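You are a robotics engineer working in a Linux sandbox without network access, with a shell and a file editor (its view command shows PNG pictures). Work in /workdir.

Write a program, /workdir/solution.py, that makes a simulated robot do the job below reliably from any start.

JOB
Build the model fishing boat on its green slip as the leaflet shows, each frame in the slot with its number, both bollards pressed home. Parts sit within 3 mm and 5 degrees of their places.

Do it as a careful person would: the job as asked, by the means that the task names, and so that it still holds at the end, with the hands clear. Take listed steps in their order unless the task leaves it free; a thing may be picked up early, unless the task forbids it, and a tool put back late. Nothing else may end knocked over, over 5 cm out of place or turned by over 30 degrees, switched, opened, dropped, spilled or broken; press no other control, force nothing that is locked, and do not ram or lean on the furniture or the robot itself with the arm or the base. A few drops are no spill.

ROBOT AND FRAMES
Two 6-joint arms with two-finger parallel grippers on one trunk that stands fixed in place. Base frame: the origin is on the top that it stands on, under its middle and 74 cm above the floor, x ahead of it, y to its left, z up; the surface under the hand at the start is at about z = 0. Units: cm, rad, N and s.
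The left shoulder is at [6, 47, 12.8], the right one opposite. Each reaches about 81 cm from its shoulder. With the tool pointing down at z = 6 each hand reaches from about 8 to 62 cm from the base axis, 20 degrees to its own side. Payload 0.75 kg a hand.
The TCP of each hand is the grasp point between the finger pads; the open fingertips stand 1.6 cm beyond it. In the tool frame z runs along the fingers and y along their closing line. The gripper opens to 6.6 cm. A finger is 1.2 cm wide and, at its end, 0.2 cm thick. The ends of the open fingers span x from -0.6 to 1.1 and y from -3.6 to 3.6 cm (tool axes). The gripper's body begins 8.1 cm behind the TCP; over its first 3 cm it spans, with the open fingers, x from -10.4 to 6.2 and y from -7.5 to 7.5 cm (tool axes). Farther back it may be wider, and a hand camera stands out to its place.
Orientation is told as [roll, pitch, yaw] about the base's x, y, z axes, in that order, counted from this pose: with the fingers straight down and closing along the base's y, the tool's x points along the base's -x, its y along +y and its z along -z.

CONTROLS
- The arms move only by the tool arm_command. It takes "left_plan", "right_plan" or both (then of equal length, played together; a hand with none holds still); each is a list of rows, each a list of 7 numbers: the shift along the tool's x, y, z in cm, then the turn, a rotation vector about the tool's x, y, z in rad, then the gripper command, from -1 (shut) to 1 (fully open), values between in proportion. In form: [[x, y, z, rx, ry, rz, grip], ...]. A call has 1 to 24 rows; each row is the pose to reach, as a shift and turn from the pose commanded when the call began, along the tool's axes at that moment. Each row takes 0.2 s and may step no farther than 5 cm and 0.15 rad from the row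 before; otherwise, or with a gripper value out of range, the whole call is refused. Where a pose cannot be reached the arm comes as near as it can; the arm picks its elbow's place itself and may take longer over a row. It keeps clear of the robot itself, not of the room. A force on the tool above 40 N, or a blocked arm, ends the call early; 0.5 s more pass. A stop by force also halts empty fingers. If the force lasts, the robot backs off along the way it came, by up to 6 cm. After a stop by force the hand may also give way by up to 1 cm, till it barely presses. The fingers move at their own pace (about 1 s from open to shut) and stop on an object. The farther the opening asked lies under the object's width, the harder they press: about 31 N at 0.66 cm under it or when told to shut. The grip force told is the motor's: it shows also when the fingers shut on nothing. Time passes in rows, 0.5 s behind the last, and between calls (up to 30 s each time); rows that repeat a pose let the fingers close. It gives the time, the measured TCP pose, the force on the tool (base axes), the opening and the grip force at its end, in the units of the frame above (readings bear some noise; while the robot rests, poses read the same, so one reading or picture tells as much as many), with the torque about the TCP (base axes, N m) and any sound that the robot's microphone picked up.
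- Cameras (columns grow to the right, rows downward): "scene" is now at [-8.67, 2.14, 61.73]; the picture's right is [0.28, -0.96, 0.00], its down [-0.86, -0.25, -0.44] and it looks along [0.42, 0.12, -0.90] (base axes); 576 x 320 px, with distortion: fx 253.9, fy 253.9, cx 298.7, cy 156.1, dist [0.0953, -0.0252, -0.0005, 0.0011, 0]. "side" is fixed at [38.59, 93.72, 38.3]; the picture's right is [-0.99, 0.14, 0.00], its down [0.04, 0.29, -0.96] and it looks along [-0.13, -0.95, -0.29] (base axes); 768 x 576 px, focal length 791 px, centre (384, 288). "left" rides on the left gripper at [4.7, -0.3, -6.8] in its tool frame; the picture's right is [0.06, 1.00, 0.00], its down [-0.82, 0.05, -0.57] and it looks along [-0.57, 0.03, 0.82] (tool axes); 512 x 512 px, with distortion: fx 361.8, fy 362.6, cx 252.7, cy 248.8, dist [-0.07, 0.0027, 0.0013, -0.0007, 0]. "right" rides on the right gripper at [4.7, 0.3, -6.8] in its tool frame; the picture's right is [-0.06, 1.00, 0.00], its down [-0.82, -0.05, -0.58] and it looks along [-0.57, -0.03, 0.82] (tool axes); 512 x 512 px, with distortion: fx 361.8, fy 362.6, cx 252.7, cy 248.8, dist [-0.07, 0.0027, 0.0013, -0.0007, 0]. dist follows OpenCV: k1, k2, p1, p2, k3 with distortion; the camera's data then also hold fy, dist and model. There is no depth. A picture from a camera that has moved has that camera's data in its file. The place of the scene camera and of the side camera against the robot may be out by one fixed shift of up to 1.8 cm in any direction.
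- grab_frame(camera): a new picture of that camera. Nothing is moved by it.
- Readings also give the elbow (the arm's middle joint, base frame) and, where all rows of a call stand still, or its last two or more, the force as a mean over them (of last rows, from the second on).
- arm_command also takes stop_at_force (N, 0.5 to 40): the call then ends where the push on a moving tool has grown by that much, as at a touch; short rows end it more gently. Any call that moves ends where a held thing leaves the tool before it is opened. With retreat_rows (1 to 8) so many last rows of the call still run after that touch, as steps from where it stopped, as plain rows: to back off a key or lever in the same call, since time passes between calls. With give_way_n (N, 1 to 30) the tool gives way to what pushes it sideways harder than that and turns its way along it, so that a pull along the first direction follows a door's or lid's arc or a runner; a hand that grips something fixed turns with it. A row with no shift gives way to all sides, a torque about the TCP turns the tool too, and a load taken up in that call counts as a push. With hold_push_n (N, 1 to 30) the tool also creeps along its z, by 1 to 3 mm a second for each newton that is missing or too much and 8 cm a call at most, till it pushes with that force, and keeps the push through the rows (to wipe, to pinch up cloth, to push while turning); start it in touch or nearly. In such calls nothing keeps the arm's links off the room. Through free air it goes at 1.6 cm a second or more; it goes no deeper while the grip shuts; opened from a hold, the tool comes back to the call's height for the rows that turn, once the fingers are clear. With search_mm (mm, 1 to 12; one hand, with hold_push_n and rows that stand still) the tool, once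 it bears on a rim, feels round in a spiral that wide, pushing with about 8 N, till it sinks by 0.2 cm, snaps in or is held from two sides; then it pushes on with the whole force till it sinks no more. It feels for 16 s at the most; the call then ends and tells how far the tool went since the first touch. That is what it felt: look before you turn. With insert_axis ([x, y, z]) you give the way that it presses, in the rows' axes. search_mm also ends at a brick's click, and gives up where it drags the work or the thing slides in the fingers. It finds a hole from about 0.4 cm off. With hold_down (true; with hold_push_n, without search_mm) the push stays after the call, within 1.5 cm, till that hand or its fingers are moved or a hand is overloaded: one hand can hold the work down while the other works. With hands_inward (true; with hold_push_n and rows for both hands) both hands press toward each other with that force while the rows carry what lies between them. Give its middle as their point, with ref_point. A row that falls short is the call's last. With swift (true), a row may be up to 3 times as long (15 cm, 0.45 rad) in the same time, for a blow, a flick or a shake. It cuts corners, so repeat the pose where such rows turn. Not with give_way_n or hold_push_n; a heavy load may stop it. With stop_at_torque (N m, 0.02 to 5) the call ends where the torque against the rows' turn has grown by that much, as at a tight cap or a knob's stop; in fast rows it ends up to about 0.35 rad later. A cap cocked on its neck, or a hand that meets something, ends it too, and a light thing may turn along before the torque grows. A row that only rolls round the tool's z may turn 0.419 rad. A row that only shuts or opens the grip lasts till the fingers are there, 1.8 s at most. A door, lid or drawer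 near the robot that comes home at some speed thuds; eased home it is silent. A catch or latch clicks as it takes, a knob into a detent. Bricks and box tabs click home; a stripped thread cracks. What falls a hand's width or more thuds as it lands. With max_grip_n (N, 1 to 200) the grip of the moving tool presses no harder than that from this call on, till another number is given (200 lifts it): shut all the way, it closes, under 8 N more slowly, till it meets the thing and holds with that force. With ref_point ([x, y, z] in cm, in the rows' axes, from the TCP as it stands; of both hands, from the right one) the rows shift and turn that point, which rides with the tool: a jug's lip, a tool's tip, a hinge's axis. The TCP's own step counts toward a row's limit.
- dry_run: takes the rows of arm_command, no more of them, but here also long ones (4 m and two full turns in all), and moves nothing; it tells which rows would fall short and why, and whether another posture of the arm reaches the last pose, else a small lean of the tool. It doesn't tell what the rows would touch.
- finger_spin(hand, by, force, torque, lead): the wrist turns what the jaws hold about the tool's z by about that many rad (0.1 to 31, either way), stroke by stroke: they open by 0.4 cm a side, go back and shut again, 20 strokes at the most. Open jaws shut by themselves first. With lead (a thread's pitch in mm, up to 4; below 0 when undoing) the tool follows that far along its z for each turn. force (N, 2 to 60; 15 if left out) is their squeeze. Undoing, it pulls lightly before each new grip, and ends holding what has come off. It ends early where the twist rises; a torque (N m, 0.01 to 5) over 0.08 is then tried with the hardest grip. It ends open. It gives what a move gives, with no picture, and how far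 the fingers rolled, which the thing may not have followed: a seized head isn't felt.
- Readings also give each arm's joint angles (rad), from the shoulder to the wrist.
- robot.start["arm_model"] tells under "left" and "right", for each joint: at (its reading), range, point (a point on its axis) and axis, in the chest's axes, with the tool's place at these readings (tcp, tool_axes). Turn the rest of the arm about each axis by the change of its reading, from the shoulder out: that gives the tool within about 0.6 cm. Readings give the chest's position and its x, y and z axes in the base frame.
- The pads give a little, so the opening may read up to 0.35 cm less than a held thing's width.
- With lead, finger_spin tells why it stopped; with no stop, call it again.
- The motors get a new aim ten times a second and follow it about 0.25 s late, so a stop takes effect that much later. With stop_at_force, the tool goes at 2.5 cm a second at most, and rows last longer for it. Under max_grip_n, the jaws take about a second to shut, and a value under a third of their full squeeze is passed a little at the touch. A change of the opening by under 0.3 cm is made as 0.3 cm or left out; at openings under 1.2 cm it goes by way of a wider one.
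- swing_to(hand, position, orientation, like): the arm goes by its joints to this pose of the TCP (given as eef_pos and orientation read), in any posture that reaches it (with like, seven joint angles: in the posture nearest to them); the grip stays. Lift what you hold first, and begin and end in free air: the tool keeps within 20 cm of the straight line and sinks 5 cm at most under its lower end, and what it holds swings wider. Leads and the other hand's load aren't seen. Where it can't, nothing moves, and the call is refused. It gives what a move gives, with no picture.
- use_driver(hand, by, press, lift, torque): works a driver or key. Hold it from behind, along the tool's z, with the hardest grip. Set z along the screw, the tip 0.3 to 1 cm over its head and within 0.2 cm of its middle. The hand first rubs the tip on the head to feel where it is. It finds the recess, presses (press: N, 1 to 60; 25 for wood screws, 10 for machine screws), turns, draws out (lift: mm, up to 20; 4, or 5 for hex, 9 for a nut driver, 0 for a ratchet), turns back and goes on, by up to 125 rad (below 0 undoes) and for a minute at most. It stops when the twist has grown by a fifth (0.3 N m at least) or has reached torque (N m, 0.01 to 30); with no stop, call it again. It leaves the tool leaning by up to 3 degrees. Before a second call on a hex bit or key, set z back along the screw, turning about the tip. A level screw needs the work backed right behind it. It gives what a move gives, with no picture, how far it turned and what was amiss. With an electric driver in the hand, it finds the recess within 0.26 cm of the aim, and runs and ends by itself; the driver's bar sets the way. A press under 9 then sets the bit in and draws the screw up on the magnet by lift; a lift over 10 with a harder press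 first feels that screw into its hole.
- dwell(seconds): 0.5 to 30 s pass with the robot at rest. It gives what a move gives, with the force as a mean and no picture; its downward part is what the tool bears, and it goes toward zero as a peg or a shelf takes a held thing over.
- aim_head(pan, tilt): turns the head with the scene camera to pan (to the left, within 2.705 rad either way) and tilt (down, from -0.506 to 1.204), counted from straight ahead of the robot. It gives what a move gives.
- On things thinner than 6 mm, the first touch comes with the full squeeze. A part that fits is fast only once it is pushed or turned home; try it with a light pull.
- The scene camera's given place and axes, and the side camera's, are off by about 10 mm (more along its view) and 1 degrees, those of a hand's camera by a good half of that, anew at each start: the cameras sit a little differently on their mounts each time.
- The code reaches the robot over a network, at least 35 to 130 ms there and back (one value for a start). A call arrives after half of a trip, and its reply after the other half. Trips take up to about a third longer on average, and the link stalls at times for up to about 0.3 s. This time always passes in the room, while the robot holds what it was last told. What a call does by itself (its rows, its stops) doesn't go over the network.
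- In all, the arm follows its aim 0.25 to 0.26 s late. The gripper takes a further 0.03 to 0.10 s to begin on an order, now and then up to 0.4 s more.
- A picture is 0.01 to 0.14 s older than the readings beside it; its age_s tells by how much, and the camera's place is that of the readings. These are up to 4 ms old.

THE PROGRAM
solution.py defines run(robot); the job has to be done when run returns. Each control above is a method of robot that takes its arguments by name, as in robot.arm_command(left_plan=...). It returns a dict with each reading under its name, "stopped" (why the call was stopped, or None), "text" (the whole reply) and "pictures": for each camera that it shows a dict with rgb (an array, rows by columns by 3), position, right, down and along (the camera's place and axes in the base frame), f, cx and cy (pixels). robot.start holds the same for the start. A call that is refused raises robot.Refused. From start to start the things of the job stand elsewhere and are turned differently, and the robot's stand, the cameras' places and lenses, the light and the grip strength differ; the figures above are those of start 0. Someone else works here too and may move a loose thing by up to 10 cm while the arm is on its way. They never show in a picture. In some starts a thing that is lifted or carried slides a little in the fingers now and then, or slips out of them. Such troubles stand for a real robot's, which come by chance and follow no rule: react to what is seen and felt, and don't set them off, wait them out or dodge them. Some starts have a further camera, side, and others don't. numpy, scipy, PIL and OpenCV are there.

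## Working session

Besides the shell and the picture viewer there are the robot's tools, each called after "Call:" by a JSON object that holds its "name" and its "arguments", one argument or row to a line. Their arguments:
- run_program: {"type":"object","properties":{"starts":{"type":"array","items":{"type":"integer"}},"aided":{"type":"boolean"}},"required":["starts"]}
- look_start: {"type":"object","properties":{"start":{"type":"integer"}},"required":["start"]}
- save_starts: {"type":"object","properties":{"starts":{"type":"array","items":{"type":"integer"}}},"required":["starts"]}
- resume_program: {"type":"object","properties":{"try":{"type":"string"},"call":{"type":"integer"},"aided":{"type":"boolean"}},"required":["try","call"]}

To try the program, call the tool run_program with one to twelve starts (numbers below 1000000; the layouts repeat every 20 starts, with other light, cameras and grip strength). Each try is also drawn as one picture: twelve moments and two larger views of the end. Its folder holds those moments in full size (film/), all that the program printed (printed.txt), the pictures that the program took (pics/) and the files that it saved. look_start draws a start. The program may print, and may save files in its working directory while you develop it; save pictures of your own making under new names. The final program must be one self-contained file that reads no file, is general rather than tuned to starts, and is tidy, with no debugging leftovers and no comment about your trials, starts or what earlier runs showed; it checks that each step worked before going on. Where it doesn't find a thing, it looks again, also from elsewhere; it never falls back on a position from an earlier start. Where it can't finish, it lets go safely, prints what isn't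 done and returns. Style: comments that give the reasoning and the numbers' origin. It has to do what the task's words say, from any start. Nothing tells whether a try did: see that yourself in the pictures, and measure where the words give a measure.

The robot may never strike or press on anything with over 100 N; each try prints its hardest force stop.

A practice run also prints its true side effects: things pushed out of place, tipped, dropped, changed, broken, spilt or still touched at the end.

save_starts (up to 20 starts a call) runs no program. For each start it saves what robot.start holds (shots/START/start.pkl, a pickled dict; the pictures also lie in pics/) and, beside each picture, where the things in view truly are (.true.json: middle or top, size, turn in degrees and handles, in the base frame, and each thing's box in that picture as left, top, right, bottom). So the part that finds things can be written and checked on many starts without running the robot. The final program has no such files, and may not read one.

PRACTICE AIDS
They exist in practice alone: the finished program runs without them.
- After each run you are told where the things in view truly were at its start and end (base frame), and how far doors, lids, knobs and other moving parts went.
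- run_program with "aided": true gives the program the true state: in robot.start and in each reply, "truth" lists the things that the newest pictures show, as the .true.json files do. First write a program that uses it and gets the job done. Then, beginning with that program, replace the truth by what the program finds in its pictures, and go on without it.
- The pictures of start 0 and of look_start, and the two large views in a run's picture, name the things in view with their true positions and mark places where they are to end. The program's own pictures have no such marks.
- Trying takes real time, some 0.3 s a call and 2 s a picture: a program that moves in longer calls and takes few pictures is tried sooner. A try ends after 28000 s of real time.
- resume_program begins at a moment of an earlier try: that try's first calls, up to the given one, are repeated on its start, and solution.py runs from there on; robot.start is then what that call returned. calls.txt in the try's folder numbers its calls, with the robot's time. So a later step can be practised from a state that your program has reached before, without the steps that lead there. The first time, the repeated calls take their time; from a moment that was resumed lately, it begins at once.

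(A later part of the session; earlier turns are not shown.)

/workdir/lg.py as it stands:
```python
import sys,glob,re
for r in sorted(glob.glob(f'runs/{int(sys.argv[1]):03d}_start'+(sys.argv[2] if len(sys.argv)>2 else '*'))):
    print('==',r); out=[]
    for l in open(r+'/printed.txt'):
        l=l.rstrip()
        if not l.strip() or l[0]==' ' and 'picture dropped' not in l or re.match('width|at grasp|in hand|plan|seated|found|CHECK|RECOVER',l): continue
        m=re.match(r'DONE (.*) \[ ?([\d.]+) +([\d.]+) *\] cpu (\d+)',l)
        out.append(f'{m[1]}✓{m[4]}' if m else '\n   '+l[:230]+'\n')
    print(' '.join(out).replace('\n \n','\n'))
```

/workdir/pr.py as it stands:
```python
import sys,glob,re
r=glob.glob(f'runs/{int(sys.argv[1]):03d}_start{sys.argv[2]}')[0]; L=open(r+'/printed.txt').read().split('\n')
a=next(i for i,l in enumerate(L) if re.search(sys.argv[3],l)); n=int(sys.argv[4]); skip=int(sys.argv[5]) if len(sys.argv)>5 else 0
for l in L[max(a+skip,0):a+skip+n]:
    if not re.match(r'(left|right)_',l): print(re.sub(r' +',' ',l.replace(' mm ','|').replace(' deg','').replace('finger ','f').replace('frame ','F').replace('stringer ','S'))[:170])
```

```bash
cd /workdir && cat src/room.py src/grasp.py
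```

```text
from scipy.spatial import cKDTree
from find import *

# ---- Keeping clear ----
# The things in the room are clouds of points, the moving arm and its load are balls.

FINE, COARSE = 0.25, 0.9
LEVER = np.array([45, 45, 35, 15, 20, 10])           # about how far (cm) a radian of each joint moves the hand

# The arms stay within these bounds in x and y: 3 cm short of the two walls that the table stands against, short of
# the things on the next bench, and not far behind the robot.
NEAREST, FARTHEST = np.array([-48, -66]), np.array([48, 74])
LEAFLET = Mesh().prism([(27.3, 0), (43, 29), (50, 0)], 1, -24, 24, 'unknown').done()       # at its nearest


def finger_balls():
    """Balls (x, y, z, radius) that fill the finger on the tool's +y side, with the gripper shut."""
    corners = MESHES['finger +'].V[:-8].reshape(-1, 4, 3)[::-1]
    balls, z = [], 1.5
    while z > -7:
        back, front, inner, outer = (np.interp(z, corners[:, 0, 2], corners[:, k, axis])
                                     for k, axis in ((0, 0), (1, 0), (0, 1), (2, 1)))
        r = max((outer - inner) / 2, 0.1)
        balls += [(x, (inner + outer) / 2, z, 1.1 * r) for x in np.linspace(back + 0.8 * r, front - 0.8 * r, 4)]
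        z -= max(1.4 * r, 0.3)
    return np.array(balls)


def arm_balls():
    """For each link, balls that fill its boxes, with 0.5 cm to spare because those are known only roughly."""
    balls = {}
    for link, middle, size, pitch in ARM_BOXES[:-1]:
        count = np.round(np.array(size) / min(size)).astype(int)
        cells = (np.indices(count).reshape(3, -1).T + 0.5) / count - 0.5
        centres = apply(pose(middle, rot(EY * pitch)), cells * size)
        balls.setdefault(link, []).append(np.insert(centres, 3, 0.43 * np.linalg.norm(size / count) + 0.5, axis=1))
    return {link: np.concatenate(rows) for link, rows in balls.items()}


FINGER_BALLS, ARM_BALLS = finger_balls(), arm_balls()


def jaw_balls(opening):
    one = FINGER_BALLS + (0, opening / 2, 0, 0)
    return np.vstack([one, one * (1, -1, 1, 1)])


def gap(tree, centres, radii, cap):
    """The least gap, up to cap, between each of many sets of balls and a cloud, the table or the room's bounds."""
    d = tree.query(centres, eps=0.05, distance_upper_bound=cap + radii.max())[0]
    inside = np.minimum(centres[..., :2] - NEAREST, FARTHEST - centres[..., :2]).min(-1)
    return (np.minimum(np.minimum(d, inside), centres[..., 2]) - radii).min(-1).clip(max=cap)


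def between(a, b, step=1.0):
    """Joint angles from a to b, so close that the hand moves about one step (cm) from each to the next."""
    return np.linspace(a, b, int(np.linalg.norm((b - a) * LEVER) / step) + 2)


class Room:
    """What one arm has to keep clear of: the board, the given parts, the robot's stand and perhaps the other arm."""

    def __init__(self, belief, hand, parts, partner=()):
        """parts are pairs of a name and a pose, partner pairs of the other arm's joint angles and its opening."""
        self.hand, self.stand, self.rng = hand, belief.value['stand'], belief.rng
        small = [(MESHES['board'], np.eye(4))] + [(MESHES[name], T) for name, T in parts]
        large = [(LEAFLET, np.eye(4))] + [(MESHES[name], self.stand @ T) for name, T in STAND]
        for q, opening in partner:
            frames = self.stand @ np.array(links(other(hand), q))
            small += [(MESHES['finger ' + side], frames[6] @ pose((0, y * opening, 0))) for side, y in zip('+-', (0.5, -0.5))]
            large += [(mesh, frames[link] @ T) for link, mesh, T in ARM_MESHES]
        self.fine, self.coarse = (
            cKDTree(np.concatenate([apply(T, cloud(mesh, spacing)) for mesh, T in small]
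                                   + [apply(T, cloud(mesh, COARSE)) for mesh, T in large]), 32, False, False, False)
            for spacing in (FINE, COARSE))

    def gaps(self, q, opening, load, cap, fine):
        """How far (cm, up to cap) each link, the fingers and the load are from everything, at each row of joint angles.

        load is a held part's name and its pose in the tool's frame."""
        frames = [self.stand @ T for T in links(self.hand, q)]
        gaps = [gap(self.coarse, apply(frames[link], balls[:, :3]), balls[:, 3], cap) for link, balls in ARM_BALLS.items()]
        # A wrist that is bent far brings the hand's body against the forearm, which is 3.5 cm in radius.
        outer = ARM_BALLS[6][np.hypot(*ARM_BALLS[6].T[:2]) > 5]
        body = apply(inv(frames[3]) @ frames[6], outer[:, :3])
        body[..., 2] = body[..., 2].clip(0)
        gaps.append(3 * (np.linalg.norm(body, axis=-1) - outer[:, 3] - 3.5).min(-1))
        pieces = [jaw_balls(opening)]
        if load:
            pieces.append(np.insert(apply(load[1], cloud(MESHES[load[0]], COARSE)), 3, 0.2, axis=1))
        todo = np.min(gaps, 0) > -1.5
        for balls in pieces:
            gaps.append(np.zeros(todo.shape))
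            gaps[-1][todo] = gap(self.fine if fine else self.coarse, apply(frames[6][todo], balls[:, :3]), balls[:, 3], cap)
        return np.stack(gaps, -1)

    def clearance(self, q, opening, load=None, cap=0.8):
        return self.gaps(q, opening, load, cap, cap < 1).min(-1)

    def route(self, a, b, opening, load=None, margin=2.0):
        """Corners of a way from a to b in joint space, or None. Two trees grow from the ends till they meet.

        The moving arm trails and sags by about 1 cm, hence the margin. A piece of it that has less room at one end
        must gain room steadily on its way from there."""
        ends = np.array([a, b])
        tight = self.gaps(ends, opening, load, margin, True) - 0.2
        least_slack, gain = min(slack(ends).min(), 0.05) - 0.01, 0.2

        def free(p, q):
            """The points of the straight way from p toward q, up to the first that is too close."""
            way = between(p, q)
            gone = np.linalg.norm((way[:, None] - ends) * LEVER, axis=2, keepdims=True)
            need = (tight + gain * gone).min(1).clip(max=margin - 0.01)
            bad = np.flatnonzero((self.gaps(way, opening, load, margin, True) < need).any(1) | (slack(way) < least_slack))
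            return (way[:max(bad[0] - 1, 1)], False) if len(bad) else (way, True)

        if free(a, b)[1]:
            return [a, b]
        trees = [[[a]], [[b]]]
        for attempt in range(200):
            gain = np.interp(attempt, (30, 150), (0.2, 0.03))
            mine, theirs = trees[attempt % 2], trees[1 - attempt % 2]
            # Most obstacles are passed by going up and drawing the arm in, so the trees grow that way at first.
            T = fk(self.hand, ends[attempt % 2] + (ends[1 - attempt % 2] - ends[attempt % 2]) * self.rng.random() ** 4
                   * (attempt > 3))
            T[2, 3] += self.rng.uniform(4, 9 + attempt / 3)
            goal = ik(self.hand, T) + self.rng.standard_normal(6) * min(attempt / 100, 0.6)
            goal = goal.clip(LOWEST + 0.05, HIGHEST - 0.05)
            for tree in (mine, theirs):
                branch = min(tree, key=lambda way: np.linalg.norm((way[-1] - goal) * LEVER))
                way, through = free(branch[-1], goal)
                goal = way[-1]
                tree.append(branch + [goal])
            if through:
                corners = trees[0][-1] + trees[1][-1][-2::-1]
                for pull in (1, 0.5, 1, 0.5, 0.25):
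                    for k in range(len(corners) - 2, 0, -1):
                        q = corners[k] + pull * ((corners[k - 1] + corners[k + 1]) / 2 - corners[k])
                        if free(corners[k - 1], q)[1] and free(q, corners[k + 1])[1]:
                            corners[k:k + 1] = [q] * (pull < 1)
                return corners
        return None
from scipy.spatial.distance import cdist
from arm import *

# ---- Where the parts go, and how they can be held ----

# Each part in the leaflet's order: what it sits on, its place there, and at what heights above that it has to slip in.
# A frame's own slot goes over the keel first, and halfway down it enters the keel's slot.
JOINTS = {'keel': ('slip', (0, 0, BLOCK_TOP + 0.2), (1.6,)),
          **{f'frame {n}': ('keel', (0, y, KEEL_HEIGHT - FRAME_HEIGHT), (5.2, 2.6)) for n, y in SLOT_Y.items()},
          'stringer 1': ('keel', (-NOTCH_X, 2.2, KEEL_HEIGHT - 0.82), (0.82,)),
          'stringer 2': ('keel', (NOTCH_X, 2.2, KEEL_HEIGHT - 0.82), (0.82,)),
          'deck': ('keel', (0, 0, KEEL_HEIGHT), (1.35,)),
          'wheelhouse': ('deck', (0, PLINTH_Y, DECK_THICK), (0.7,)),
          'hatch': ('deck', (0, COAMING_Y, 0.9), (0.8,)),
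          'funnel': ('deck', (0, PEG_Y, DECK_THICK), (1.3,)),
          'roof': ('wheelhouse', (0, 0, 3.4), (0.8,)),
          **{f'bollard {n}': ('deck', (0, y, 0.51), (0.69,)) for n, y in enumerate(PAD_Y, 1)},
          **{name: ('deck', (0, y, DECK_THICK), (1.4,)) for name, y in SOCKET_Y.items()}}
AROUND = np.arange(24) * np.pi / 12


def turns(name):
    """The turns about its upright that leave a part the same."""
    angles = AROUND if is_round(name) else (0,) if name in ('keel', 'deck') else (0, np.pi)
    return np.array([pose(R=rot(EZ * angle)) for angle in angles])


def pinches(name):
    """Where a part can be pinched: the point, the closing line, the width, how far the tips go past it, a cost.

    The costly ones are for a part that lies flat, upside down or hemmed in."""
    if name == 'keel':
        return [((0, y, 3.9), EX, 0.5, 0, abs(y) / 4) for y in (-4.4, 0, 4.4)] + [((0, 0, 2.8), EZ, 5.9, 0, 3)]
    if kind(name) == 'frame':
        return [((x, 0, 3.8), EY, 0.5, 0, 0) for x in (-1.4, 1.4)] + [((x, 0, 2.6), EZ, 5.2, 0, 3) for x in (-0.65, 0.65)]
    if kind(name) == 'stringer':
        return [((0, y, 0.3), EX, 0.8, 0, abs(y) / 4) for y in (-2.2, 0, 2.2)]
    if name == 'deck':
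        return [((0, COAMING_Y, 1.0), EY, 4.39, 0, 0), ((0, COAMING_Y, 1.0), EX, 3.99, 0, 2)]
    if name == 'wheelhouse':
        return [((0, 0, 2.6), EX, 4.8, 0, 0), ((0, 0, 2.1), EY, 6.0, -0.6, 3)]
    if name == 'roof':
        return [((0, 0, 1.0), EX, 5.4, 0.4, 0), ((0, 0, 0.5), EX, 4.12, 0, 3)]
    if name == 'hatch':
        return [((0, 0, 1.0), EX, 4.4, 0.4, 0), ((0, 0, 1.0), EY, 4.8, 0.4, 0), ((0, 0, 0.5), EX, 3.12, 0, 3)]
    ways = {'funnel': [(3.0, 1.95, 0.6, 0.2), (3.8, 1.95, 0.6, 0), (4.8, 1.95, 0.6, 0.2), (1.2, 1.95, 0.6, 2)],
            'bollard': [(1.9, 1.34, 0.38, 0), (1.9, 1.34, 0.25, 0.7), (1.2, 1.06, 0.3, 2)],
            'mast': [(3.5, 0.78, 0.7, 0.4), (5.2, 0.78, 0.7, 0), (7.2, 0.7, 0.7, 0.6), (4.5, 0.78, 0.1, 2)]}[kind(name)]
    return ([((0, 0, height), rot(EZ * angle) @ EX, *way) for height, *way in ways for angle in AROUND[:12]]
            + [((0, 0, 1.1), EZ, 2.19, 0.25, 3)] * (kind(name) == 'bollard'))


BACK = pose((0, 0, -3.0))           # the fingers come in along their length from this far
SPARE = 1.2                         # and are open this much wider than the part
LENS = (4.7, 0, -6.8)               # the hand's camera in the tool's frame


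@lru_cache(maxsize=None)
def grasps(name):
    """All ways to hold a part: the tool's poses in its frame, the widths and the costs."""
    rows = []
    tree = cKDTree(cloud(MESHES[name], FINE))
    for point, closing, width, depth, cost in pinches(name):
        across = np.cross(closing, EX) if abs(closing[2]) > 0.5 else -EZ
        R = [axes(rot(closing * angle) @ across, sense * closing) for angle in AROUND for sense in (1, -1)]
        G = np.array([pose(point + r @ (EZ * depth - TIP), r) for r in R])
        # A bollard lies so low that a leaning finger gets at it only with its lower corner.
        if kind(name) == 'bollard' and depth < 0.3:
            G = np.concatenate([G @ pose(EX * aside) for aside in (-0.25, 0.25)])
        balls = np.vstack([jaw_balls(width + 0.5), jaw_balls(width + 0.5) - (0, 0, 1.5, 0), ARM_BALLS[6]])
        clear = (tree.query(apply(G, balls[:, :3]), distance_upper_bound=4)[0] - balls[:, 3]).min(1) > 0
        # A mast that points at the lens fills the picture and shows nothing of how it leans.
        rows += [(g, width, cost + max(6 - tree.query(apply(g, LENS))[0], 0)) for g in G[clear]]
    return tuple(np.array(column) for column in zip(*rows))


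def twins(name):
    """For each grasp of a round part, the first one that is the same but for a turn about the part's axis."""
    _, first, back = np.unique(grasps(name)[0][:, 2].round(2) + 0.0, axis=0, return_index=True, return_inverse=True)
    return first[back]


def layable(name, wanted):
    """Which grasps can lay a part down so that it can then be taken by one of the wanted grasps."""
    R = (np.array([rest @ turn for rest in resting(name) for turn in turns(name)])[:, None] @ grasps(name)[0])[..., 2, :3]
    from_above = (R[..., 2] < -0.6) & (np.abs(R[..., 1]) < 0.3)
    return from_above[(from_above & wanted).any(1)].any(0)


def ease(belief, room, tools, widths, rise):
    """A cost for each of many poses in which the tool takes or leaves a part; infinite where it cannot.

    The open fingers must come in from behind, and the shut ones must be able to go up by rise."""
    hand = room.hand
    q = belief.solve(hand, np.stack([tools, tools @ BACK, pose(rise) @ tools, tools @ pose(BACK[:3, 3] / 2)], 1))
    free = slack(q - belief.value[hand + ' offset']).min(1)
    cost = np.full(len(tools), np.inf)
    sensible = (free > 0.04) & (np.ptp(q, axis=1).max(1) < 0.7) & (tools[:, 2, 2] < 0.3)
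    for width in np.unique(widths):
        k = np.flatnonzero((widths == width) & sensible)
        if len(k):
            room_left = room.clearance(q[k], min(width + SPARE, WIDEST)).min(1)
            cost[k] = np.where(room_left > 0.1, 0.15 / room_left.clip(0.1) + 0.1 / free[k], np.inf)
    return cost + 0.5 * np.arccos(-tools[:, 2, 2].clip(-1, 1)) ** 2


def hand_balls(opening):
    return np.vstack([jaw_balls(opening), ARM_BALLS[6], ARM_BALLS[4] - (0, 0, HAND, 0)])


def crowding(giver, width, takers, widths, least):
    """A cost for each of many second hands on a part that one hand holds; infinite where they are not least apart."""
    mine = hand_balls(width + SPARE)
    centres = apply(giver, mine[:, :3])
    apart = np.zeros(len(takers))
    for k, (G, other_width) in enumerate(zip(takers, widths)):
        theirs = hand_balls(other_width + SPARE)
        apart[k] = (cdist(centres, apply(G, theirs[:, :3])) - mine[:, 3:] - theirs[:, 3]).min()
    # The arms come from opposite sides, so the tools should make a wide angle.
    return np.where(apart > least, 1 / apart.clip(least) + 2 * (takers[:, :3, 2] @ giver[:3, 2]).clip(0), np.inf)
```

```bash
cd /workdir && cat src/scout.py
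```

```text
from grasp import *

# ---- Looking about ----

REST = np.array([0.0, -0.45, 1.75, 0.0, 1.6, 0.0])       # hand in front of its shoulder, high up, fingers down
BEYOND_BOW = np.array([4, -30])                          # where the parts without a rack are laid out
TALLEST = 8.0                                            # no part that lies loose reaches this high


def find_slip(picture):
    """The robot's base in the board's frame, from the green slip in a picture of the scene camera; or None."""
    step = 0.4
    x, y = np.meshgrid(np.arange(5, 60, step), np.arange(-50, 50, step), indexing='ij')
    Q = apply(inv(picture.told), np.stack([x, y, np.full_like(x, 2.87)], -1))
    red, green, blue = cv2.remap(picture.blurred(2), picture.project(Q).astype(np.float32), None, cv2.INTER_LINEAR).T
    mask = ((green > red + 0.03) & (green > blue + 0.02)).T.astype(np.uint8)
    _, labels, stats, _ = cv2.connectedComponentsWithStats(cv2.morphologyEx(mask, cv2.MORPH_CLOSE, np.ones((5, 5))))
    for k in 1 + np.argsort(-stats[1:, cv2.CC_STAT_AREA])[:3]:
        centre, size, angle = cv2.minAreaRect(np.float32([x[labels == k], y[labels == k]]).T)
        if abs(max(size) - 36) < 4 and abs(min(size) - 9.5) < 3:
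            yaw = np.radians(angle + 90 * (size[0] > size[1]))
            return inv(pose((*centre, 0), rot(EZ * ((yaw + np.pi / 2) % np.pi - np.pi / 2))))
    return None


def borne_out(support, name, share=0.5):
    """Whether a picture showed enough of a body's edges, and showed them where they are believed to be."""
    return name in support and support[name][0] > share and support[name][1] >= 10


def belied(support, name):
    """Whether a picture should have shown a body clearly, and did not."""
    return name in support and support[name][0] < 0.4 and support[name][1] >= 20


class Scout:
    """Moves the hands about the table and keeps the belief true with their cameras."""

    def __init__(self, robot):
        self.robot = robot
        self.belief = Belief(np.eye(4), robot.start)
        self.arms = {hand: Arm(robot, self.belief, hand) for hand in HANDS}
        self.lens = {hand: Picture(robot.start['pictures'][hand]) for hand in HANDS}
        self.unseen = list(racked())

    def room(self, hand, without=(), partner=None):
        """What this hand has to keep clear of; partner are the other arm's joint angles, if not the present ones."""
        b = self.belief
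        parts = [(name, b.pose(name)) for name, holder in b.holder.items() if holder != hand and name not in without]
        partner = [b.angles(other(hand))] if partner is None else partner
        return Room(b, hand, parts, [(q, b.width[other(hand)]) for q in partner])

    def load(self, hand):
        name = self.belief.held(hand)
        return name and (name, self.belief.value[name])

    def travel(self, hand, q):
        b = self.belief
        corners = self.room(hand).route(b.angles(hand), q, b.width[hand], self.load(hand))
        if corners is None:
            raise Trouble(f'the {hand} arm has no free way')
        way = np.concatenate([between(a, c, 0.5)[1:] for a, c in zip(corners, corners[1:])])
        self.arms[hand].follow(way, 2.0 if b.held(hand) else 3.0)

    def rest(self, hand):
        if np.linalg.norm((self.belief.q[hand] - REST) * LEVER) > 5:
            self.travel(hand, REST)

    def free_hand(self, point):
        """The hand that is to look at a point, with its fingers out of the picture and the other arm out of its way."""
        b = self.belief
        hand = min(HANDS, key=lambda h: (bool(b.held(h)), np.linalg.norm(apply(b.value['stand'], SHOULDER[h]) - point)))
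        if np.linalg.norm(b.tool(other(hand))[:2, 3] - point[:2]) < 35 and not b.held(other(hand)):
            self.rest(other(hand))
        self.arms[hand].jaws(WIDEST)
        return hand

    def shoot(self, hand):
        self.lens[hand] = Picture(self.robot.grab_frame(camera=hand)['pictures'][hand])
        return self.belief.see(self.lens[hand], hand)

    def look(self, hand, needed=()):
        """Takes a picture in, and tells how well it bears out each body.

        A fit that belies the board, or misses one of the needed bodies, would spoil the calibration and is dropped."""
        b = self.belief
        before = dict(b.value), b.cov.copy()
        support = self.shoot(hand)
        if belied(support, 'board') and support['board'][1] > 80 or not all(borne_out(support, n, 0.65) for n in needed):
            debug('   picture dropped')
            b.value, b.cov = before
            return {}
        return support

    # Choosing where to look from

    def vantages(self, hand, points, distances, dips, partner=None):
        """Joint angles, clear of everything, that aim the camera from some random side at one of the points each."""
        b, rng, n = self.belief, self.belief.rng, len(points)
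        turn, dip = rng.uniform(-np.pi, np.pi, n), np.radians(rng.uniform(*dips, n))
        sight = np.column_stack([np.cos(turn) * np.cos(dip), np.sin(turn) * np.cos(dip), -np.sin(dip)])
        cameras = np.tile(np.eye(4), (n, 1, 1))
        cameras[:, :3, 3] = points - sight * rng.uniform(*distances, (n, 1))
        # Any roll will do. The picture's upper half is free of the fingers, so the point is put a little above the middle.
        facing = Rot.from_euler('ZYZ', np.column_stack([turn, np.pi / 2 + dip, rng.uniform(-np.pi, np.pi, n)]))
        cameras[:, :3, :3] = (facing * Rot.from_rotvec(rng.uniform(-0.35, -0.05, (n, 1)) * EX)).as_matrix()
        tools = cameras @ inv(b.value[hand + ' mount'])
        if JOINTS.keys() - b.holder.keys():
            tools = tools[(apply(tools, ARM_BALLS[6][:, :3])[..., 2].min(1) > TALLEST + 3) & (tools[:, 2, 3] > TALLEST + 2)]
        q = b.solve(hand, tools)
        q = q[slack(q - b.value[hand + ' offset']) > 0.1][:2500]
        q = q[self.room(hand, partner=partner).clearance(q, WIDEST, self.load(hand), 2.5) > 2.4]
        if len(q) < 8 and distances[1] < 45:
            return self.vantages(hand, points, (distances[0], distances[1] + 6), (dips[0], min(dips[1] + 8, 90)), partner)
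        if not len(q):
            raise Trouble(f'the {hand} hand has no place to look from')
        return q[:300]

    def viewpoint(self, hand, point, doubt, belief=None, distances=(13, 24), dips=(8, 70), partner=None):
        """Joint angles from which a picture aimed at a point leaves the least doubt."""
        b, rng = belief or self.belief, self.belief.rng
        q = self.vantages(hand, np.tile(point, (12000, 1)), distances, dips, partner)
        effort = np.linalg.norm((q - b.angles(hand)) * LEVER, axis=1)
        tried = np.argsort(effort * rng.uniform(0.3, 1, len(q)))[:30]
        return q[min(tried, key=lambda k: doubt(b.foresee(self.lens[hand], hand, q[k])) * (1 + effort[k] / 300))]

    def inspect(self, name, hand=None, distances=(15, 26), dips=(20, 80), needed=()):
        """Looks at a part from where a picture would tell most about it, even if it has shifted a little."""
        b = self.belief
        hand = hand or self.free_hand(b.middle(name))
        weights = np.r_[1, 1, 0.5, np.full(2, MESHES[name].radius / 2), MESHES[name].radius / 2 * (not is_round(name))]

        def doubt(seen):
            A = adjoint(inv(b.pose(name) @ pose(MESHES[name].centre))) @ seen.twist(name) * weights[:, None]
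            return np.sqrt(np.trace(A @ seen.cov @ A.T))

        later = b.copy()
        later.loosen(name, 0.03, 0.01)
        self.travel(hand, self.viewpoint(hand, b.middle(name), doubt, later, distances, dips))
        return self.look(hand, needed)

    # Finding

    def find_board(self):
        """Finds the board by the head's camera, and enters all that has its place on it."""
        b = self.belief
        for arm in self.arms.values():
            arm.swing(REST)
        for pan, tilt in ((0, 1.05), (0, 0.85), (0.35, 1.0), (-0.35, 1.0)):
            self.robot.aim_head(pan=pan, tilt=tilt)
            stand = find_slip(Picture(self.robot.grab_frame(camera='scene')['pictures']['scene']))
            if stand is not None:
                break
        else:
            raise Trouble('the green slip is not to be seen')
        b.value['stand'] = stand
        b.fasten('slip', 'board', np.eye(4), 0.005, 0.0005)
        b.jog(0.1)
        for name, T in racked().items():
            b.place(name, T, (0.1, 0.1, 0.01), 0.015)

    def calibrate(self):
        """Fixes each camera's seat and arm by a few pictures of the board."""
        for hand, names in (('left', ('frame 4', 'keel', 'stringer 1')), ('right', ('tall mast', 'keel'))):
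            self.rest(other(hand))
            needed = ('board', f'{hand} finger +', f'{hand} finger -')
            if not any(self.inspect('deck', hand, (30, 36), (50, 90), needed) for _ in range(6)):
                raise Trouble(f'the {hand} camera does not show the board')
            for name in names:
                support = self.inspect(name, hand, (20, 28))
                self.unseen = [part for part in self.unseen if not borne_out(support, part, 0.6)]

    def survey(self):
        """Finds the parts that have no rack, and makes sure of those that have not shown in theirs."""
        b = self.belief
        self.seek(list(JOINTS), BEYOND_BOW, 17)
        if {'bollard 1', 'bollard 2'} <= b.holder.keys() and b.middle('bollard 1')[1] > b.middle('bollard 2')[1]:
            b.swap('bollard 1', 'bollard 2')
        while self.unseen:
            self.check(self.unseen.pop())

    def check_boat(self):
        """Looks for the slip with all that is on it, farther and farther from where it was."""
        b = self.belief
        T = b.value['slip']
        for scale in (0.3, 1.5, 5):
            b.jog(scale)
            if borne_out(self.inspect('slip', None, (28, 36), (35, 80)), 'boat'):
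                return
            b.value['slip'] = T
        raise Trouble('the slip is not where it was')

    def check(self, name):
        """Looks whether a part is where it is believed to be, and seeks it if it is not."""
        b = self.belief
        T = b.pose(name)
        b.loosen(name, 0.15, 0.04)
        if not borne_out(self.inspect(name), name, 0.55) and not self.confirm(name, T, 1.5):
            self.seek([name], apply(T, MESHES[name].centre), 8)

    def confirm(self, name, T, shift=0.3):
        """Whether the part is at about T: it is sought anew in a close picture, and must then show in a second one."""
        b = self.belief
        b.forget(name)
        b.place(name, T, (shift, shift, 0.5), 0.2)
        point, far = b.middle(name), max(17, 1.7 * MESHES[name].radius)
        hand = self.free_hand(point)
        try:
            # From straight above, a part that is upside down may look the same.
            self.travel(hand, self.viewpoint(hand, point, lambda seen: np.linalg.norm(seen.doubt(name)), None,
                                             (far, far + 9), (45, 70)))
        finally:
            b.forget(name)
        self.look(hand)
        # Each way in which it may lie gets a belief of its own, and the second picture helps to choose among them.
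        rivals, scores = [], []
        for merit, T in Ground(b, self.lens[hand], hand).find(name, [(T, shift)])[:4]:
            if merit > 0.25 and np.linalg.norm(apply(T, MESHES[name].centre) - point) < 3 + 4 * shift:
                rival = b.copy()
                rival.place(name, T, 0.2, 0.1)
                rival.fit(self.lens[hand], hand)
                rivals.append((merit, rival))
        if rivals:
            b.become(rivals[0][1])
            trusted, lens = self.inspect(name, hand, (far - 3, far + 9)), self.lens[hand]
            for merit, rival in rivals if trusted else ():
                for arm in HANDS:
                    rival.read(arm, b.q[arm], b.width[arm])
                support, view = rival.see(lens, hand), rival.view(lens, hand)
                scores.append(borne_out(support, name, 0.55) and merit + support[name][0] * Colours(lens, view).share(view, name))
                debug('      rival', round(merit, 2), np.round(support.get(name, 0), 2), round(float(scores[-1]), 2), rival.middle(name).round(1), rival.pose(name)[2, :3].round(2))
        if any(scores):
            b.become(rivals[np.argmax(scores)][1])
            debug('found', name, round(max(scores), 2), b.middle(name).round(1), b.pose(name)[2, :3].round(2))
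            return True
        b.forget(name)
        debug('refuted', name, point.round(1))
        return False

    def overlook(self, odds):
        """Looks down on as much as can be of the likely places; their odds fall where it has seen the ground."""
        b, rng = self.belief, self.belief.rng
        points = PLACES[rng.choice(len(PLACES), 3000, p=odds ** 2 / (odds ** 2).sum())]
        hand = self.free_hand(points[0])
        lens = self.lens[hand]
        fingers = View(lens, b.camera(hand), [body for body in b.bodies(hand) if body[0].startswith(hand)])
        free = np.uint8(faces(fingers) < 0)

        def covered(camera, mask):
            """The places that lie near enough, and well inside the free part of a picture."""
            Q = apply(inv(camera), PLACES)
            mask = cv2.erode(mask, np.ones((13, 13)), borderValue=0)
            inside = cv2.remap(mask, np.float32(lens.project(Q) / 4)[None], None, cv2.INTER_NEAREST)[0]
            return (inside > 0) & (Q[:, 2] > 0) & (np.linalg.norm(Q, axis=1) < 1.35 * camera[2, 3])

        def worth(q):
            camera = b.value['stand'] @ fk(hand, q) @ b.value[hand + ' mount']
            return odds[covered(camera, free)].sum() / (1 + np.linalg.norm((q - b.angles(hand)) * LEVER) / 400)

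        self.travel(hand, max(self.vantages(hand, points, (28, 36), (58, 90)), key=worth))
        self.look(hand)
        ground = Ground(b, self.lens[hand], hand)
        odds[covered(ground.camera, free)] *= 0.5
        odds[covered(ground.camera, np.ascontiguousarray(ground.colours.bare[2::4, 2::4]))] *= 0.4
        return ground

    def seek(self, names, near, spread):
        """Looks over the table, from this place outward, till the parts are found."""
        b, refuted = self.belief, []
        odds = np.exp(-0.5 * (np.linalg.norm(PLACES[:, :2] - near[:2], axis=1) / spread) ** 3) + 0.002
        for count in range(30):
            missing = [name for name in names if name not in b.holder]
            if not missing:
                return
            # A part may have been refuted only for a poor view of it, so each place gets another chance later.
            if count % 6 == 5:
                refuted.clear()
            ground = self.overlook(odds)
            sightings = [(merit, name, T) for name in missing for merit, T in ground.find(name)
                         if merit > (0.15 if kind(name) == 'bollard' else 0.3)]
            # The large parts come first, since a bit of one of them may look like a small one.
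            for merit, name, T in sorted(sightings, key=lambda one: (kind(one[1]) == 'bollard', -one[0])):
                middle, eye = apply(T, MESHES[name].centre), ground.camera[:3, 3]
                taken = [apply(b.pose(part), cloud(MESHES[part], COARSE)) for part in missing if part in b.holder]
                taken += [place[None] for what, place, best in refuted if what == kind(name) and merit < best + 0.1]
                if name in b.holder or any(np.linalg.norm(np.cross(P - eye, unit(middle - eye)), axis=1).min() < 0.8 for P in taken):
                    continue
                if not self.confirm(name, T):
                    refuted.append((kind(name), middle, merit))
        debug('not found', missing)
```

```bash
cd /workdir && grep -n "STOP\|BUG\|Refused\|no way" runs/038_start*/printed.txt | cut -c1-420 | head -40
```

```text
runs/038_start123/printed.txt:407:STOP [ 1.05 -0.    1.67  0.06  1.46  1.08] [0.78 0.34 1.44 0.07 1.39 0.8 ] ['t: 909.4', "right joints allow a turn about the tool's z of: [2.269, -3.84]", 'stopped in row 4 (right hand): the held thing left the tool; the commanded pose is now the measured one']
runs/038_start132/printed.txt:588:STOP [ 0.55 -0.31  2.8  -0.61  0.41 -1.91] [ 0.65 -0.49  2.79 -0.51  0.57 -1.92] ['t: 1552.7', "right hand out of reach, approached as far as the arm can: row 6 (row 6: the arm would meet the robot's body; short by 0.4 cm and 0.0 rad)", "right joints allow a turn about the tool's z of: [0.349, 0.0]"]
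runs/038_start132/printed.txt:589:BUG Traceback (most recent call last):
runs/038_start132/printed.txt:626:    raise Refused(got["refused"])
runs/038_start132/printed.txt:627:Refused: it found no way there; nothing moved
runs/038_start132/printed.txt:629:bollard 2: it found no way there; nothing moved
runs/038_start132/printed.txt:637:STOP [ 0.57 -0.33  2.79 -0.58  0.42 -1.93] [ 0.62 -0.47  2.79 -0.49  0.57 -2.  ] ['t: 1598.6', "right hand out of reach, approached as far as the arm can: row 6 (row 6: the arm would meet the robot's body; short by 0.4 cm and 0.0 rad)", "right joints allow a turn about the tool's z of: [0.524, 0.0]"]
runs/038_start132/printed.txt:638:BUG Traceback (most recent call last):
runs/038_start132/printed.txt:675:    raise Refused(got["refused"])
runs/038_start132/printed.txt:676:Refused: it found no way there; nothing moved
runs/038_start132/printed.txt:678:bollard 2: it found no way there; nothing moved
runs/038_start132/printed.txt:686:STOP [ 0.56 -0.33  2.79 -0.56  0.42 -1.96] [ 0.61 -0.47  2.78 -0.48  0.57 -2.01] ['t: 1643.5', "right hand out of reach, approached as far as the arm can: row 6 (row 6: the arm would meet the robot's body; short by 0.4 cm and 0.0 rad)", "right joints allow a turn about the tool's z of: [0.349, 0.0]"]
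runs/038_start132/printed.txt:687:BUG Traceback (most recent call last):
runs/038_start132/printed.txt:724:    raise Refused(got["refused"])
runs/038_start132/printed.txt:725:Refused: it found no way there; nothing moved
runs/038_start132/printed.txt:727:bollard 2: it found no way there; nothing moved
runs/038_start132/printed.txt:735:STOP [ 0.57 -0.35  2.8  -0.55  0.43 -1.96] [ 0.59 -0.48  2.79 -0.44  0.56 -2.04] ['t: 1685.4', "right hand out of reach, approached as far as the arm can: row 7 (row 7: the arm would meet the robot's body; short by 0.4 cm and 0.017 rad)", "right joints allow a turn about the tool's z of: [0.349, 0.0]"]
runs/038_start132/printed.txt:736:BUG Traceback (most recent call last):
runs/038_start132/printed.txt:773:    raise Refused(got["refused"])
runs/038_start132/printed.txt:774:Refused: it found no way there; nothing moved
runs/038_start132/printed.txt:776:bollard 2: it found no way there; nothing moved
```

```bash
cd /workdir && python lg.py 038 | cut -c1-250 | head -120
```

```text
== runs/038_start121

   BEGUN 43 [-27.6   4.8]
 keel✓50 
   pass frame 1 4.1
 frame 1✓65 
   pass frame 2 4.1
 frame 2✓75 frame 3✓89 frame 4✓99 frame 5✓107 frame 6✓118 stringer 1✓134 stringer 2✓184 deck✓208 wheelhouse✓221 hatch✓235 funnel✓250 roof✓271 
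   lay bollard 1 [ 17.6 -19.2   1.4] [0.96 0.26 0.1 ] 2.98 0.05
 bollard 1✓300 
   lay bollard 2 [-12.3 -24.3   0.5] [1.  0.  0.1] 3.32 0.05
 bollard 2✓348 tall mast✓363 short mast✓386 
   review set() {'wheelhouse': [0.04, 1.1], 'hatch': [0.06, 1.09], 'funnel': [0.02, 0.18], 'roof': [0.08, 0.16], 'bollard 1': [0.02, 0.02], 'bollard 2': [0.01, 0.04], 'tall mast': [0.02, 0.32], 'short mast': [0.02, 0.39]}
   NOT DONE []

== runs/038_start122

   BEGUN 51 [-28.1   5.1]
 keel✓61 
   pass frame 1 4.1
 frame 1✓80 
   pass frame 2 4.12
 frame 2✓94 frame 3✓105 frame 4✓116 frame 5✓127 frame 6✓135 stringer 1✓183 stringer 2✓197 deck✓251 wheelhouse✓265 hatch✓286 funnel✓302 roof✓322 
   bollard 1: it is not where it was
   bollard 1: it is not where it was
   refuted bollard 1 [  1.  -12.9  12.3]
   refuted bollard 1 [  9.5 -14.6   2. ]
   lay bollard 1 [ 17.3 -20.6   1.4] [-0.5  -0.86  0.1 ] 4.27 0.05
 bollard 1✓415 
   lay bollard 2 [-11.9  28.7   0.5] [1.  0.  0.1] 5.28 0.2
 bollard 2✓451 tall mast✓466 short mast✓483 
   review set() {'wheelhouse': [0.04, 0.07], 'hatch': [0.1, 0.34], 'funnel': [0.02, 0.05], 'roof': [0.1, 0.49], 'bollard 1': [0.02, 0.21], 'bollard 2': [0.03, 0.19], 'tall mast': [0.03, 0.39], 'short mast': [0.02, 0.29]}
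   NOT DONE []

== runs/038_start123

   BEGUN 48 [-23.5  10.2]
 keel✓60 frame 1✓71 frame 2✓85 
   pass frame 3 4.11
 frame 3✓96 frame 4✓107 frame 5✓114 frame 6✓125 stringer 1✓137 stringer 2✓149 
   STOP [ 1.05 -0.    1.67  0.06  1.46  1.08] [0.78 0.34 1.44 0.07 1.39 0.8 ] ['t: 909.4', "right joints allow a turn about the tool's z of: [2.269, -3.84]", 'stopped in row 4 (right hand): the held thing left the tool; the commanded
   deck: the right arm stopped short: stopped in row 4 (right hand): the held thing left the tool; the commanded pose is now the measured one
   The deck has left the fingers.
 deck✓186 wheelhouse✓198 hatch✓210 funnel✓227 roof✓250 bollard 1✓271 
   bollard 2: neither hand can get at it
   bollard 2: neither hand can get at it
 bollard 2✓313 tall mast✓340 short mast✓362 
   review set() {'wheelhouse': [0.04, 0.29], 'hatch': [0.07, 0.62], 'funnel': [0.03, 0.11], 'roof': [0.1, 0.41], 'bollard 1': [0.02, 0.09], 'bollard 2': [0.03, 0.01], 'tall mast': [0.01, 0.25], 'short mast': [0.04, 0.43]}
   NOT DONE []

== runs/038_start125

   BEGUN 48 [-23.  -0.]
 keel✓61 
   pass frame 1 4.37
 frame 1✓70 frame 2✓81 frame 3✓90 frame 4✓99 frame 5✓109 frame 6✓118 stringer 1✓136 stringer 2✓154 deck✓173 wheelhouse✓184 hatch✓209 funnel✓226 roof✓240 bollard 1✓259 
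   bollard 2: it is not where it was
 bollard 2✓310 tall mast✓328 short mast✓353 
   review set() {'wheelhouse': [0.04, 0.32], 'hatch': [0.05, 0.39], 'funnel': [0.01, 0.08], 'roof': [0.08, 0.33], 'bollard 1': [0.03, 0.14], 'bollard 2': [0.01, 0.07], 'tall mast': [0.02, 0.4], 'short mast': [0.02, 0.29]}
   NOT DONE []

== runs/038_start126

   refuted wheelhouse [ 22.3 -22.9   3. ]
   refuted wheelhouse [ 24.1 -22.    2.6]
   BEGUN 63 [-28.    5.1]
 keel✓73 
   pass frame 1 4.1
 frame 1✓90 
   pass frame 2 4.12
 frame 2✓99 frame 3✓110 frame 4✓119 frame 5✓128 frame 6✓138 stringer 1✓150 stringer 2✓163 deck✓178 wheelhouse✓194 hatch✓212 funnel✓230 
      picture dropped
      picture dropped
 roof✓249 bollard 1✓276 bollard 2✓303 tall mast✓320 short mast✓333 
   review set() {'wheelhouse': [0.06, 1.15], 'hatch': [0.08, 0.7], 'funnel': [0.01, 0.32], 'roof': [0.1, 0.47], 'bollard 1': [0.02, 0.07], 'bollard 2': [0.02, 0.24], 'tall mast': [0.01, 0.1], 'short mast': [0.01, 0.17]}
   NOT DONE []

== runs/038_start128

   BEGUN 47 [-28.2  -4.9]
 keel✓56 frame 1✓67 frame 2✓77 frame 3✓89 frame 4✓98 frame 5✓108 frame 6✓115 stringer 1✓130 stringer 2✓149 deck✓172 wheelhouse✓188 hatch✓206 funnel✓223 roof✓243 bollard 1✓266 
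   bollard 2: it does not go down
   lay bollard 2 [14.5 23.1  1.4] [ 0.96 -0.26  0.1 ] 3.52 0.05
 bollard 2✓326 tall mast✓338 short mast✓359 
   review set() {'wheelhouse': [0.03, 0.55], 'hatch': [0.08, 0.79], 'funnel': [0.03, 0.27], 'roof': [0.1, 0.32], 'bollard 1': [0.02, 0.18], 'bollard 2': [0.02, 0.23], 'tall mast': [0.02, 0.19], 'short mast': [0.01, 0.21]}
   NOT DONE []

== runs/038_start129

   BEGUN 45 [-28.6   5. ]
 keel✓56 
   pass frame 1 4.13
 frame 1✓72 
   pass frame 2 4.1
 frame 2✓83 frame 3✓94 frame 4✓106 frame 5✓114 frame 6✓125 stringer 1✓135 stringer 2✓153 deck✓168 
   wheelhouse: it is not where it was
 wheelhouse✓190 hatch✓210 funnel✓227 roof✓248 bollard 1✓266 
   lay bollard 2 [ 14.2 -16.1   1.4] [0.96 0.26 0.1 ] 3.77 0.05
 bollard 2✓316 tall mast✓340 short mast✓359 
   review set() {'wheelhouse': [0.04, 0.25], 'hatch': [0.05, 0.4], 'funnel': [0.04, 0.17], 'roof': [0.09, 0.54], 'bollard 1': [0.01, 0.12], 'bollard 2': [0.03, 0.11], 'tall mast': [0.02, 0.11], 'short mast': [0.03, 0.03]}
   NOT DONE []

== runs/038_start130

   BEGUN 56 [-28.1   5. ]
 keel✓67 
   pass frame 1 4.11
 frame 1✓82 
   pass frame 2 4.1
 frame 2✓94 frame 3✓108 frame 4✓120 frame 5✓138 frame 6✓148 stringer 1✓161 stringer 2✓179 deck✓196 wheelhouse✓210 
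   hatch: it is not where it was
 hatch✓247 funnel✓256 roof✓269 bollard 1✓292 bollard 2✓324 tall mast✓344 short mast✓372 
   review set() {'wheelhouse': [0.04, 0.3], 'hatch': [0.03, 0.76], 'funnel': [0.02, 0.22], 'roof': [0.09, 0.28], 'bollard 1': [0.02, 0.09], 'bollard 2': [0.01, 0.15], 'tall mast': [0.01, 0.13], 'short mast': [0.01, 0.23]}
   NOT DONE []

== runs/038_start132

   BEGUN 45 [-28.2   5. ]
 keel✓61 
   pass frame 1 4.08
```

```bash
cd /workdir && python pr.py 038 122 "plan bollard 1" 75 | cut -c1-220
```

```text
plan bollard 1 right 2.31 put 1.2 [-0.4 0. 1.8] [-0.97 0. -0.26] [-0.26 0. 0.97]
 [273 r bollard 1] jump 1.0 bollard 1:0.37/43

bollard 1: it is not where it was
RECOVER bollard 1
CHECKPOINT trouble1 call 912
 [274 r bollard 1] jump 1.2 boat:0.80/1305
 [275 r bollard 1] jump 0.6 boat:0.62/55
plan bollard 1 right 2.68 put 0.95 [-0.3 0. 1.7] [-0.87 0. -0.5 ] [-0.5 0. 0.87]
 [276 r bollard 1] jump 0.5 bollard 1:0.49/47 bollard 2:0.49/35 boat:1.00/19
 [277 r bollard 1] jump 0.6 bollard 1:0.48/52
at grasp [-1.4 1.2 0.7]|[0.3 0.1 0.3]
width 1.23 23.6
 [278 r bollard 1] jump 0.3 bollard 1:0.65/36 bollard 2:0.38/59 boat:0.61/60
in hand [-0.8 -0.2 1.5]|[ 0.5 1.3 -0.1]
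 [279 r bollard 1] jump 1.6 bollard 1:0.64/33 boat:0.79/220
 [280 l bollard 1] jump 0.9 bollard 1:0.08/13 right f+:0.54/56 boat:0.74/1127
 sway 0.83
 [281 l bollard 1] jump 1.7 bollard 1:0.47/15 boat:0.75/357
 sway 1.82
 [282 l bollard 1] jump 1.7 bollard 1:0.27/11 boat:0.74/493
 sway 1.66
 [283 r bollard 1] jump 0.6 bollard 1:0.74/34 boat:0.73/279
 [284 l bollard 1] jump 1.7 bollard 1:0.50/10 boat:0.65/485
 off [[0.5, -0.1, 0.5], [0.5, -0.1, 0.5]] [-1.3, -0.2, 2.1] grip [-2.2 -0. 1.9]|[ 0.5 7.6 -0.1]
 sink 0.61
 [285 r bollard 1] jump 0.4 bollard 1:0.72/36 boat:0.87/304
 [286 l bollard 1] jump 0.6 bollard 1:0.56/9 boat:0.68/484
 off [[-0.7, -0.4, 6.2], [-0.7, -0.4, 6.2]] [-2.2, -5.6, 5.9] grip [-2.2 0. 2.1]|[ 0.4 7.9 -0.2]
 feel None
 [287 r bollard 1] jump 0.3 bollard 1:0.43/30 boat:0.79/283
 [288 l bollard 1] jump 0.2 bollard 1:0.12/8 boat:0.71/419
 off [[-7.3, 0.0, -1.0], [-7.3, 0.0, -1.0]] [1.5, -0.2, 0.2] grip [-1.3 -0.6 2.7]|[-0.2 6.9 -0.2]
 sink -0.0
 [289 r bollard 1] jump 0.2 bollard 1:0.41/22 boat:0.86/281
 [290 l bollard 1] jump 0.0 bollard 1:0.33/6 boat:0.68/420
 off [[-7.9, 0.2, -1.5], [-7.9, 0.2, -1.5]] [0.2, -1.8, 4.4] grip [-1.2 -0.7 2.6]|[-0.4 6.7 -0.3]
 [291 l bollard 1] jump 0.1 bollard 1:0.25/24 boat:0.72/449
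 [292 r bollard 1] jump 0.5 bollard 1:0.00/43 boat:0.78/463
seated bollard 1 [-8.7 -0.4 -0.4]|[ 0.9 -4.3 -0.2] [0.124 0.116 0.132 0.036 0.047 0.068]
plan bollard 1 right 0.8 put 0.42 [-0.1 0. 1.5] [-0.26 0. -0.97] [-0.97 0. 0.26]
 [293 r bollard 1] jump 0.6 bollard 1:0.00/36 boat:0.74/558

bollard 1: it is not where it was
RECOVER bollard 1
CHECKPOINT trouble2 call 973
 [294 r bollard 1] jump 0.9 bollard 1:0.12/33 boat:0.74/1159
 [295 r bollard 1] jump 0.8 bollard 1:0.00/31 boat:0.89/592
 [296 r bollard 1] jump 0.4 boat:0.89/649
 bollard 1 edge 0.89/28 merit 0.47 [ 0. 0. -1.] [ 9.5 -14.5 2. ]
 bollard 1 edge 0.65/17 merit 0.29 [1. 0. 0.1] [ 9.8 -14.3 1.6]
 bollard 1 edge 0.30/30 merit 0.08 [0.1 0. 1. ] [ 1.5 -16.4 12.2]
refuted bollard 1 [ 1. -12.9 12.3]
 [297 r bollard 1] jump 0.5 bollard 2:0.44/25 boat:0.84/482
 bollard 1 edge 0.63/27 merit 0.30 [ 0. 0. -1.] [ 9.5 -14.6 2. ]
 [298 r bollard 1] jump 0.7 boat:0.64/348
 bollard 1 edge 0.82/38 merit 0.24 [ 0. 0. -1.] [ 9.6 -14.6 2.2]
 bollard 1 edge 0.96/28 merit 0.28 [1. 0. 0.1] [ 9.2 -14.4 1.7]
 bollard 1 edge 0.21/33 merit 0.06 [1. 0. 0.1] [ 0.4 -11.3 3.5]
 bollard 1 edge 0.12/26 merit 0.03 [1. 0. 0.1] [ 2.2 -8.3 3.5]
 bollard 1 edge 0.18/34 merit 0.06 [ 0. 0. -1.] [ 1.2 -12.1 4. ]
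 bollard 1 edge 0.78/40 merit 0.22 [ 0. 0. -1.] [ 9.6 -14.6 2.2]
 [299 r bollard 1] jump 0.8 bollard 1:0.27/33 boat:0.43/483
 rival 0.28 [ 0.27 33. ] 0.0 [ 9.3 -14.4 1.7] [ 0.97 -0.02 0.25]
refuted bollard 1 [ 9.5 -14.6 2. ]
 [300 r bollard 1] jump 0.4 boat:0.77/744
 bollard 1 edge 0.68/28 merit 0.31 [ 0. 0. -1.] [ 9.5 -14.6 2. ]
 [301 r bollard 1] jump 1.0 boat:0.74/912
 bollard 1 edge 0.67/30 merit 0.31 [ 0. 0. -1.] [ 9.5 -14.6 2. ]
 [302 r bollard 1] jump 0.6 boat:0.74/1074
 bollard 1 edge 0.79/28 merit 0.29 [ 0. 0. -1.] [ 9.5 -14.6 2.1]
 [303 r bollard 1] jump 0.7 boat:0.78/572
 bollard 1 edge 0.00/25 merit 0.00 [ 0. 0. -1.] [ 4. -10.4 4. ]
 bollard 1 edge 0.04/25 merit 0.01 [ 0. 0. -1.] [ 4. -9. 4.]
 bollard 1 edge 0.24/21 merit 0.06 [1. 0. 0.1] [ 4. -9.4 3.5]
```

```bash
cd /workdir && sed -n 570,590p runs/038_start132/printed.txt | cut -c1-300; sed -n 590,627p runs/038_start132/printed.txt | grep File | cut -c1-200; sed -n 627,637p runs/038_start132/printed.txt | cut -c1-250; sed -n 776,800p runs/038_start132/printed.txt | cut -c1-250
```

```text
      press [-2.8, -4.6, 8.0] tip [ 0.3 -1.1  1.2]
      press [0.8, -0.7, 14.4] tip [ 0.6 -0.9  1.1]
      press [0.2, 1.0, 16.4] tip [ 0.6 -0.9  0.7]
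      press [0.5, 0.1, 19.0] tip [ 1.1 -1.1 -0.2]
      press [-2.3, -5.3, 20.9] tip [-0.1 -2.1 -0.5]
      pitch [ 0.4 -0.3  1.9] mm [ 1.3  0.  -0.1] deg [  0.77 334.  ] 823
      press [0.9, -1.2, 27.1] tip [ 0.9 -2.3 -0.6]
      pitch [ 0.3 -0.3  2.7] mm [ 1.8  0.5 -0.1] deg [  0.77 351.  ] 825
      press [0.3, -2.1, 31.6] tip [ 1.5 -2.9 -0.9]
  [245 l bollard 1] jump 0.1 boat:0.84/334
  [246 r bollard 1] jump 0.4 right finger +:0.14/160 right finger -:0.06/142 boat:0.83/288
  [247 l bollard 1] jump 0.1 boat:0.82/335
      pressed [ 0.2 -0.1  0.3] mm [   0.8   -1.3 -179.4] deg
DONE bollard 1 [0. 0.] cpu 284
CHECKPOINT bollard1 call 829
plan bollard 2 right 2.51 put 1.01 [-0.3  0.   1.7] [-0.87  0.   -0.5 ] [ 0.5  -0.   -0.87]
  [248 r bollard 2] jump 0.4 
  [249 r bollard 2] jump 0.4 
STOP [ 0.55 -0.31  2.8  -0.61  0.41 -1.91] [ 0.65 -0.49  2.79 -0.51  0.57 -1.92] ['t: 1552.7', "right hand out of reach, approached as far as the arm can: row 6 (row 6: the arm would meet the robot's body; short by 0.4 cm and 0.0 rad)", "right joints allow a turn about the tool's z of: [0.349, 0.0]"
BUG Traceback (most recent call last):
  File "/workdir/src/job.py", line 544, in persist
  File "/workdir/src/job.py", line 544, in persist
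  File "/workdir/src/job.py", line 472, in fit
  File "/workdir/src/job.py", line 166, in take
  File "/workdir/src/arm.py", line 132, in correct
  File "/workdir/src/arm.py", line 127, in align
  File "/workdir/src/arm.py", line 105, in inch
  File "/workdir/src/arm.py", line 65, in play
  File "/workdir/src/arm.py", line 52, in settle
  File "/workdir/src/arm.py", line 45, in swing
  File "/workdir/src/dev.py", line 19, in g
Refused: it found no way there; nothing moved

bollard 2: it found no way there; nothing moved
RECOVER bollard 2
CHECKPOINT trouble1 call 842
  [250 r bollard 2] jump 0.6 boat:0.80/1001
  [251 r bollard 2] jump 0.8 
plan bollard 2 right 3.16 put 1.13 [-0.3  0.   1.7] [-0.87  0.   -0.5 ] [ 0.5  -0.   -0.87]
  [252 r bollard 2] jump 0.4 
  [253 r bollard 2] jump 0.2 
STOP [ 0.57 -0.33  2.79 -0.58  0.42 -1.93] [ 0.62 -0.47  2.79 -0.49  0.57 -2.  ] ['t: 1598.6', "right hand out of reach, approached as far as the arm can: row 6 (row 6: the arm would meet the robot's body; short by 0.4 cm and 0.0 rad)", "right joints
bollard 2: it found no way there; nothing moved
RECOVER bollard 2
CHECKPOINT trouble4 call 903
  [262 r bollard 2] jump 0.4 tall mast:0.43/21 boat:0.85/1073
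  [263 r bollard 2] jump 0.5 
plan bollard 2 right 4.62 put 2.73 [-0.3  0.   1.7] [-0.87  0.   -0.5 ] [-0.5   0.    0.87]
  [264 r bollard 2] jump 1.1 
  [265 r bollard 2] jump 0.7 
at grasp [-0.1  0.1  0.1] mm [-0.  -0.  -0.2] deg
width 1.25 24.8
  [266 r bollard 2] jump 1.1 bollard 2:0.94/33
in hand [0.7 0.  0.6] mm [-0.3  0.1 -0.6] deg
  [267 r bollard 2] jump 1.4 bollard 2:1.00/34 right finger +:0.54/179 boat:0.88/232
  [268 l bollard 2] jump 1.3 bollard 2:0.71/17 boat:0.74/711
  sway 0.60
  [269 l bollard 2] jump 0.7 bollard 2:0.83/23 boat:0.77/806
  sway 0.52
  [270 l bollard 2] jump 0.9 bollard 2:1.00/26 boat:0.84/1039
  sway 0.49
  [271 r bollard 2] jump 0.3 bollard 2:0.96/27 right finger +:0.52/174 boat:0.83/356
  [272 l bollard 2] jump 0.2 bollard 2:0.85/27 boat:0.84/1030
      off [[-0.5, 0.2, 0.3], [-0.5, 0.2, 0.3]] [0.5, 0.6, -1.3] grip [-0.2  0.1  0.4] mm [ 0.5  0.1 -0.3] deg
      sink 0.74
  [273 r bollard 2] jump 0.5 bollard 2:0.88/33 right finger +:0.51/175 boat:0.84/389
  [274 l bollard 2] jump 0.1 bollard 2:0.76/17 boat:0.84/1013
```

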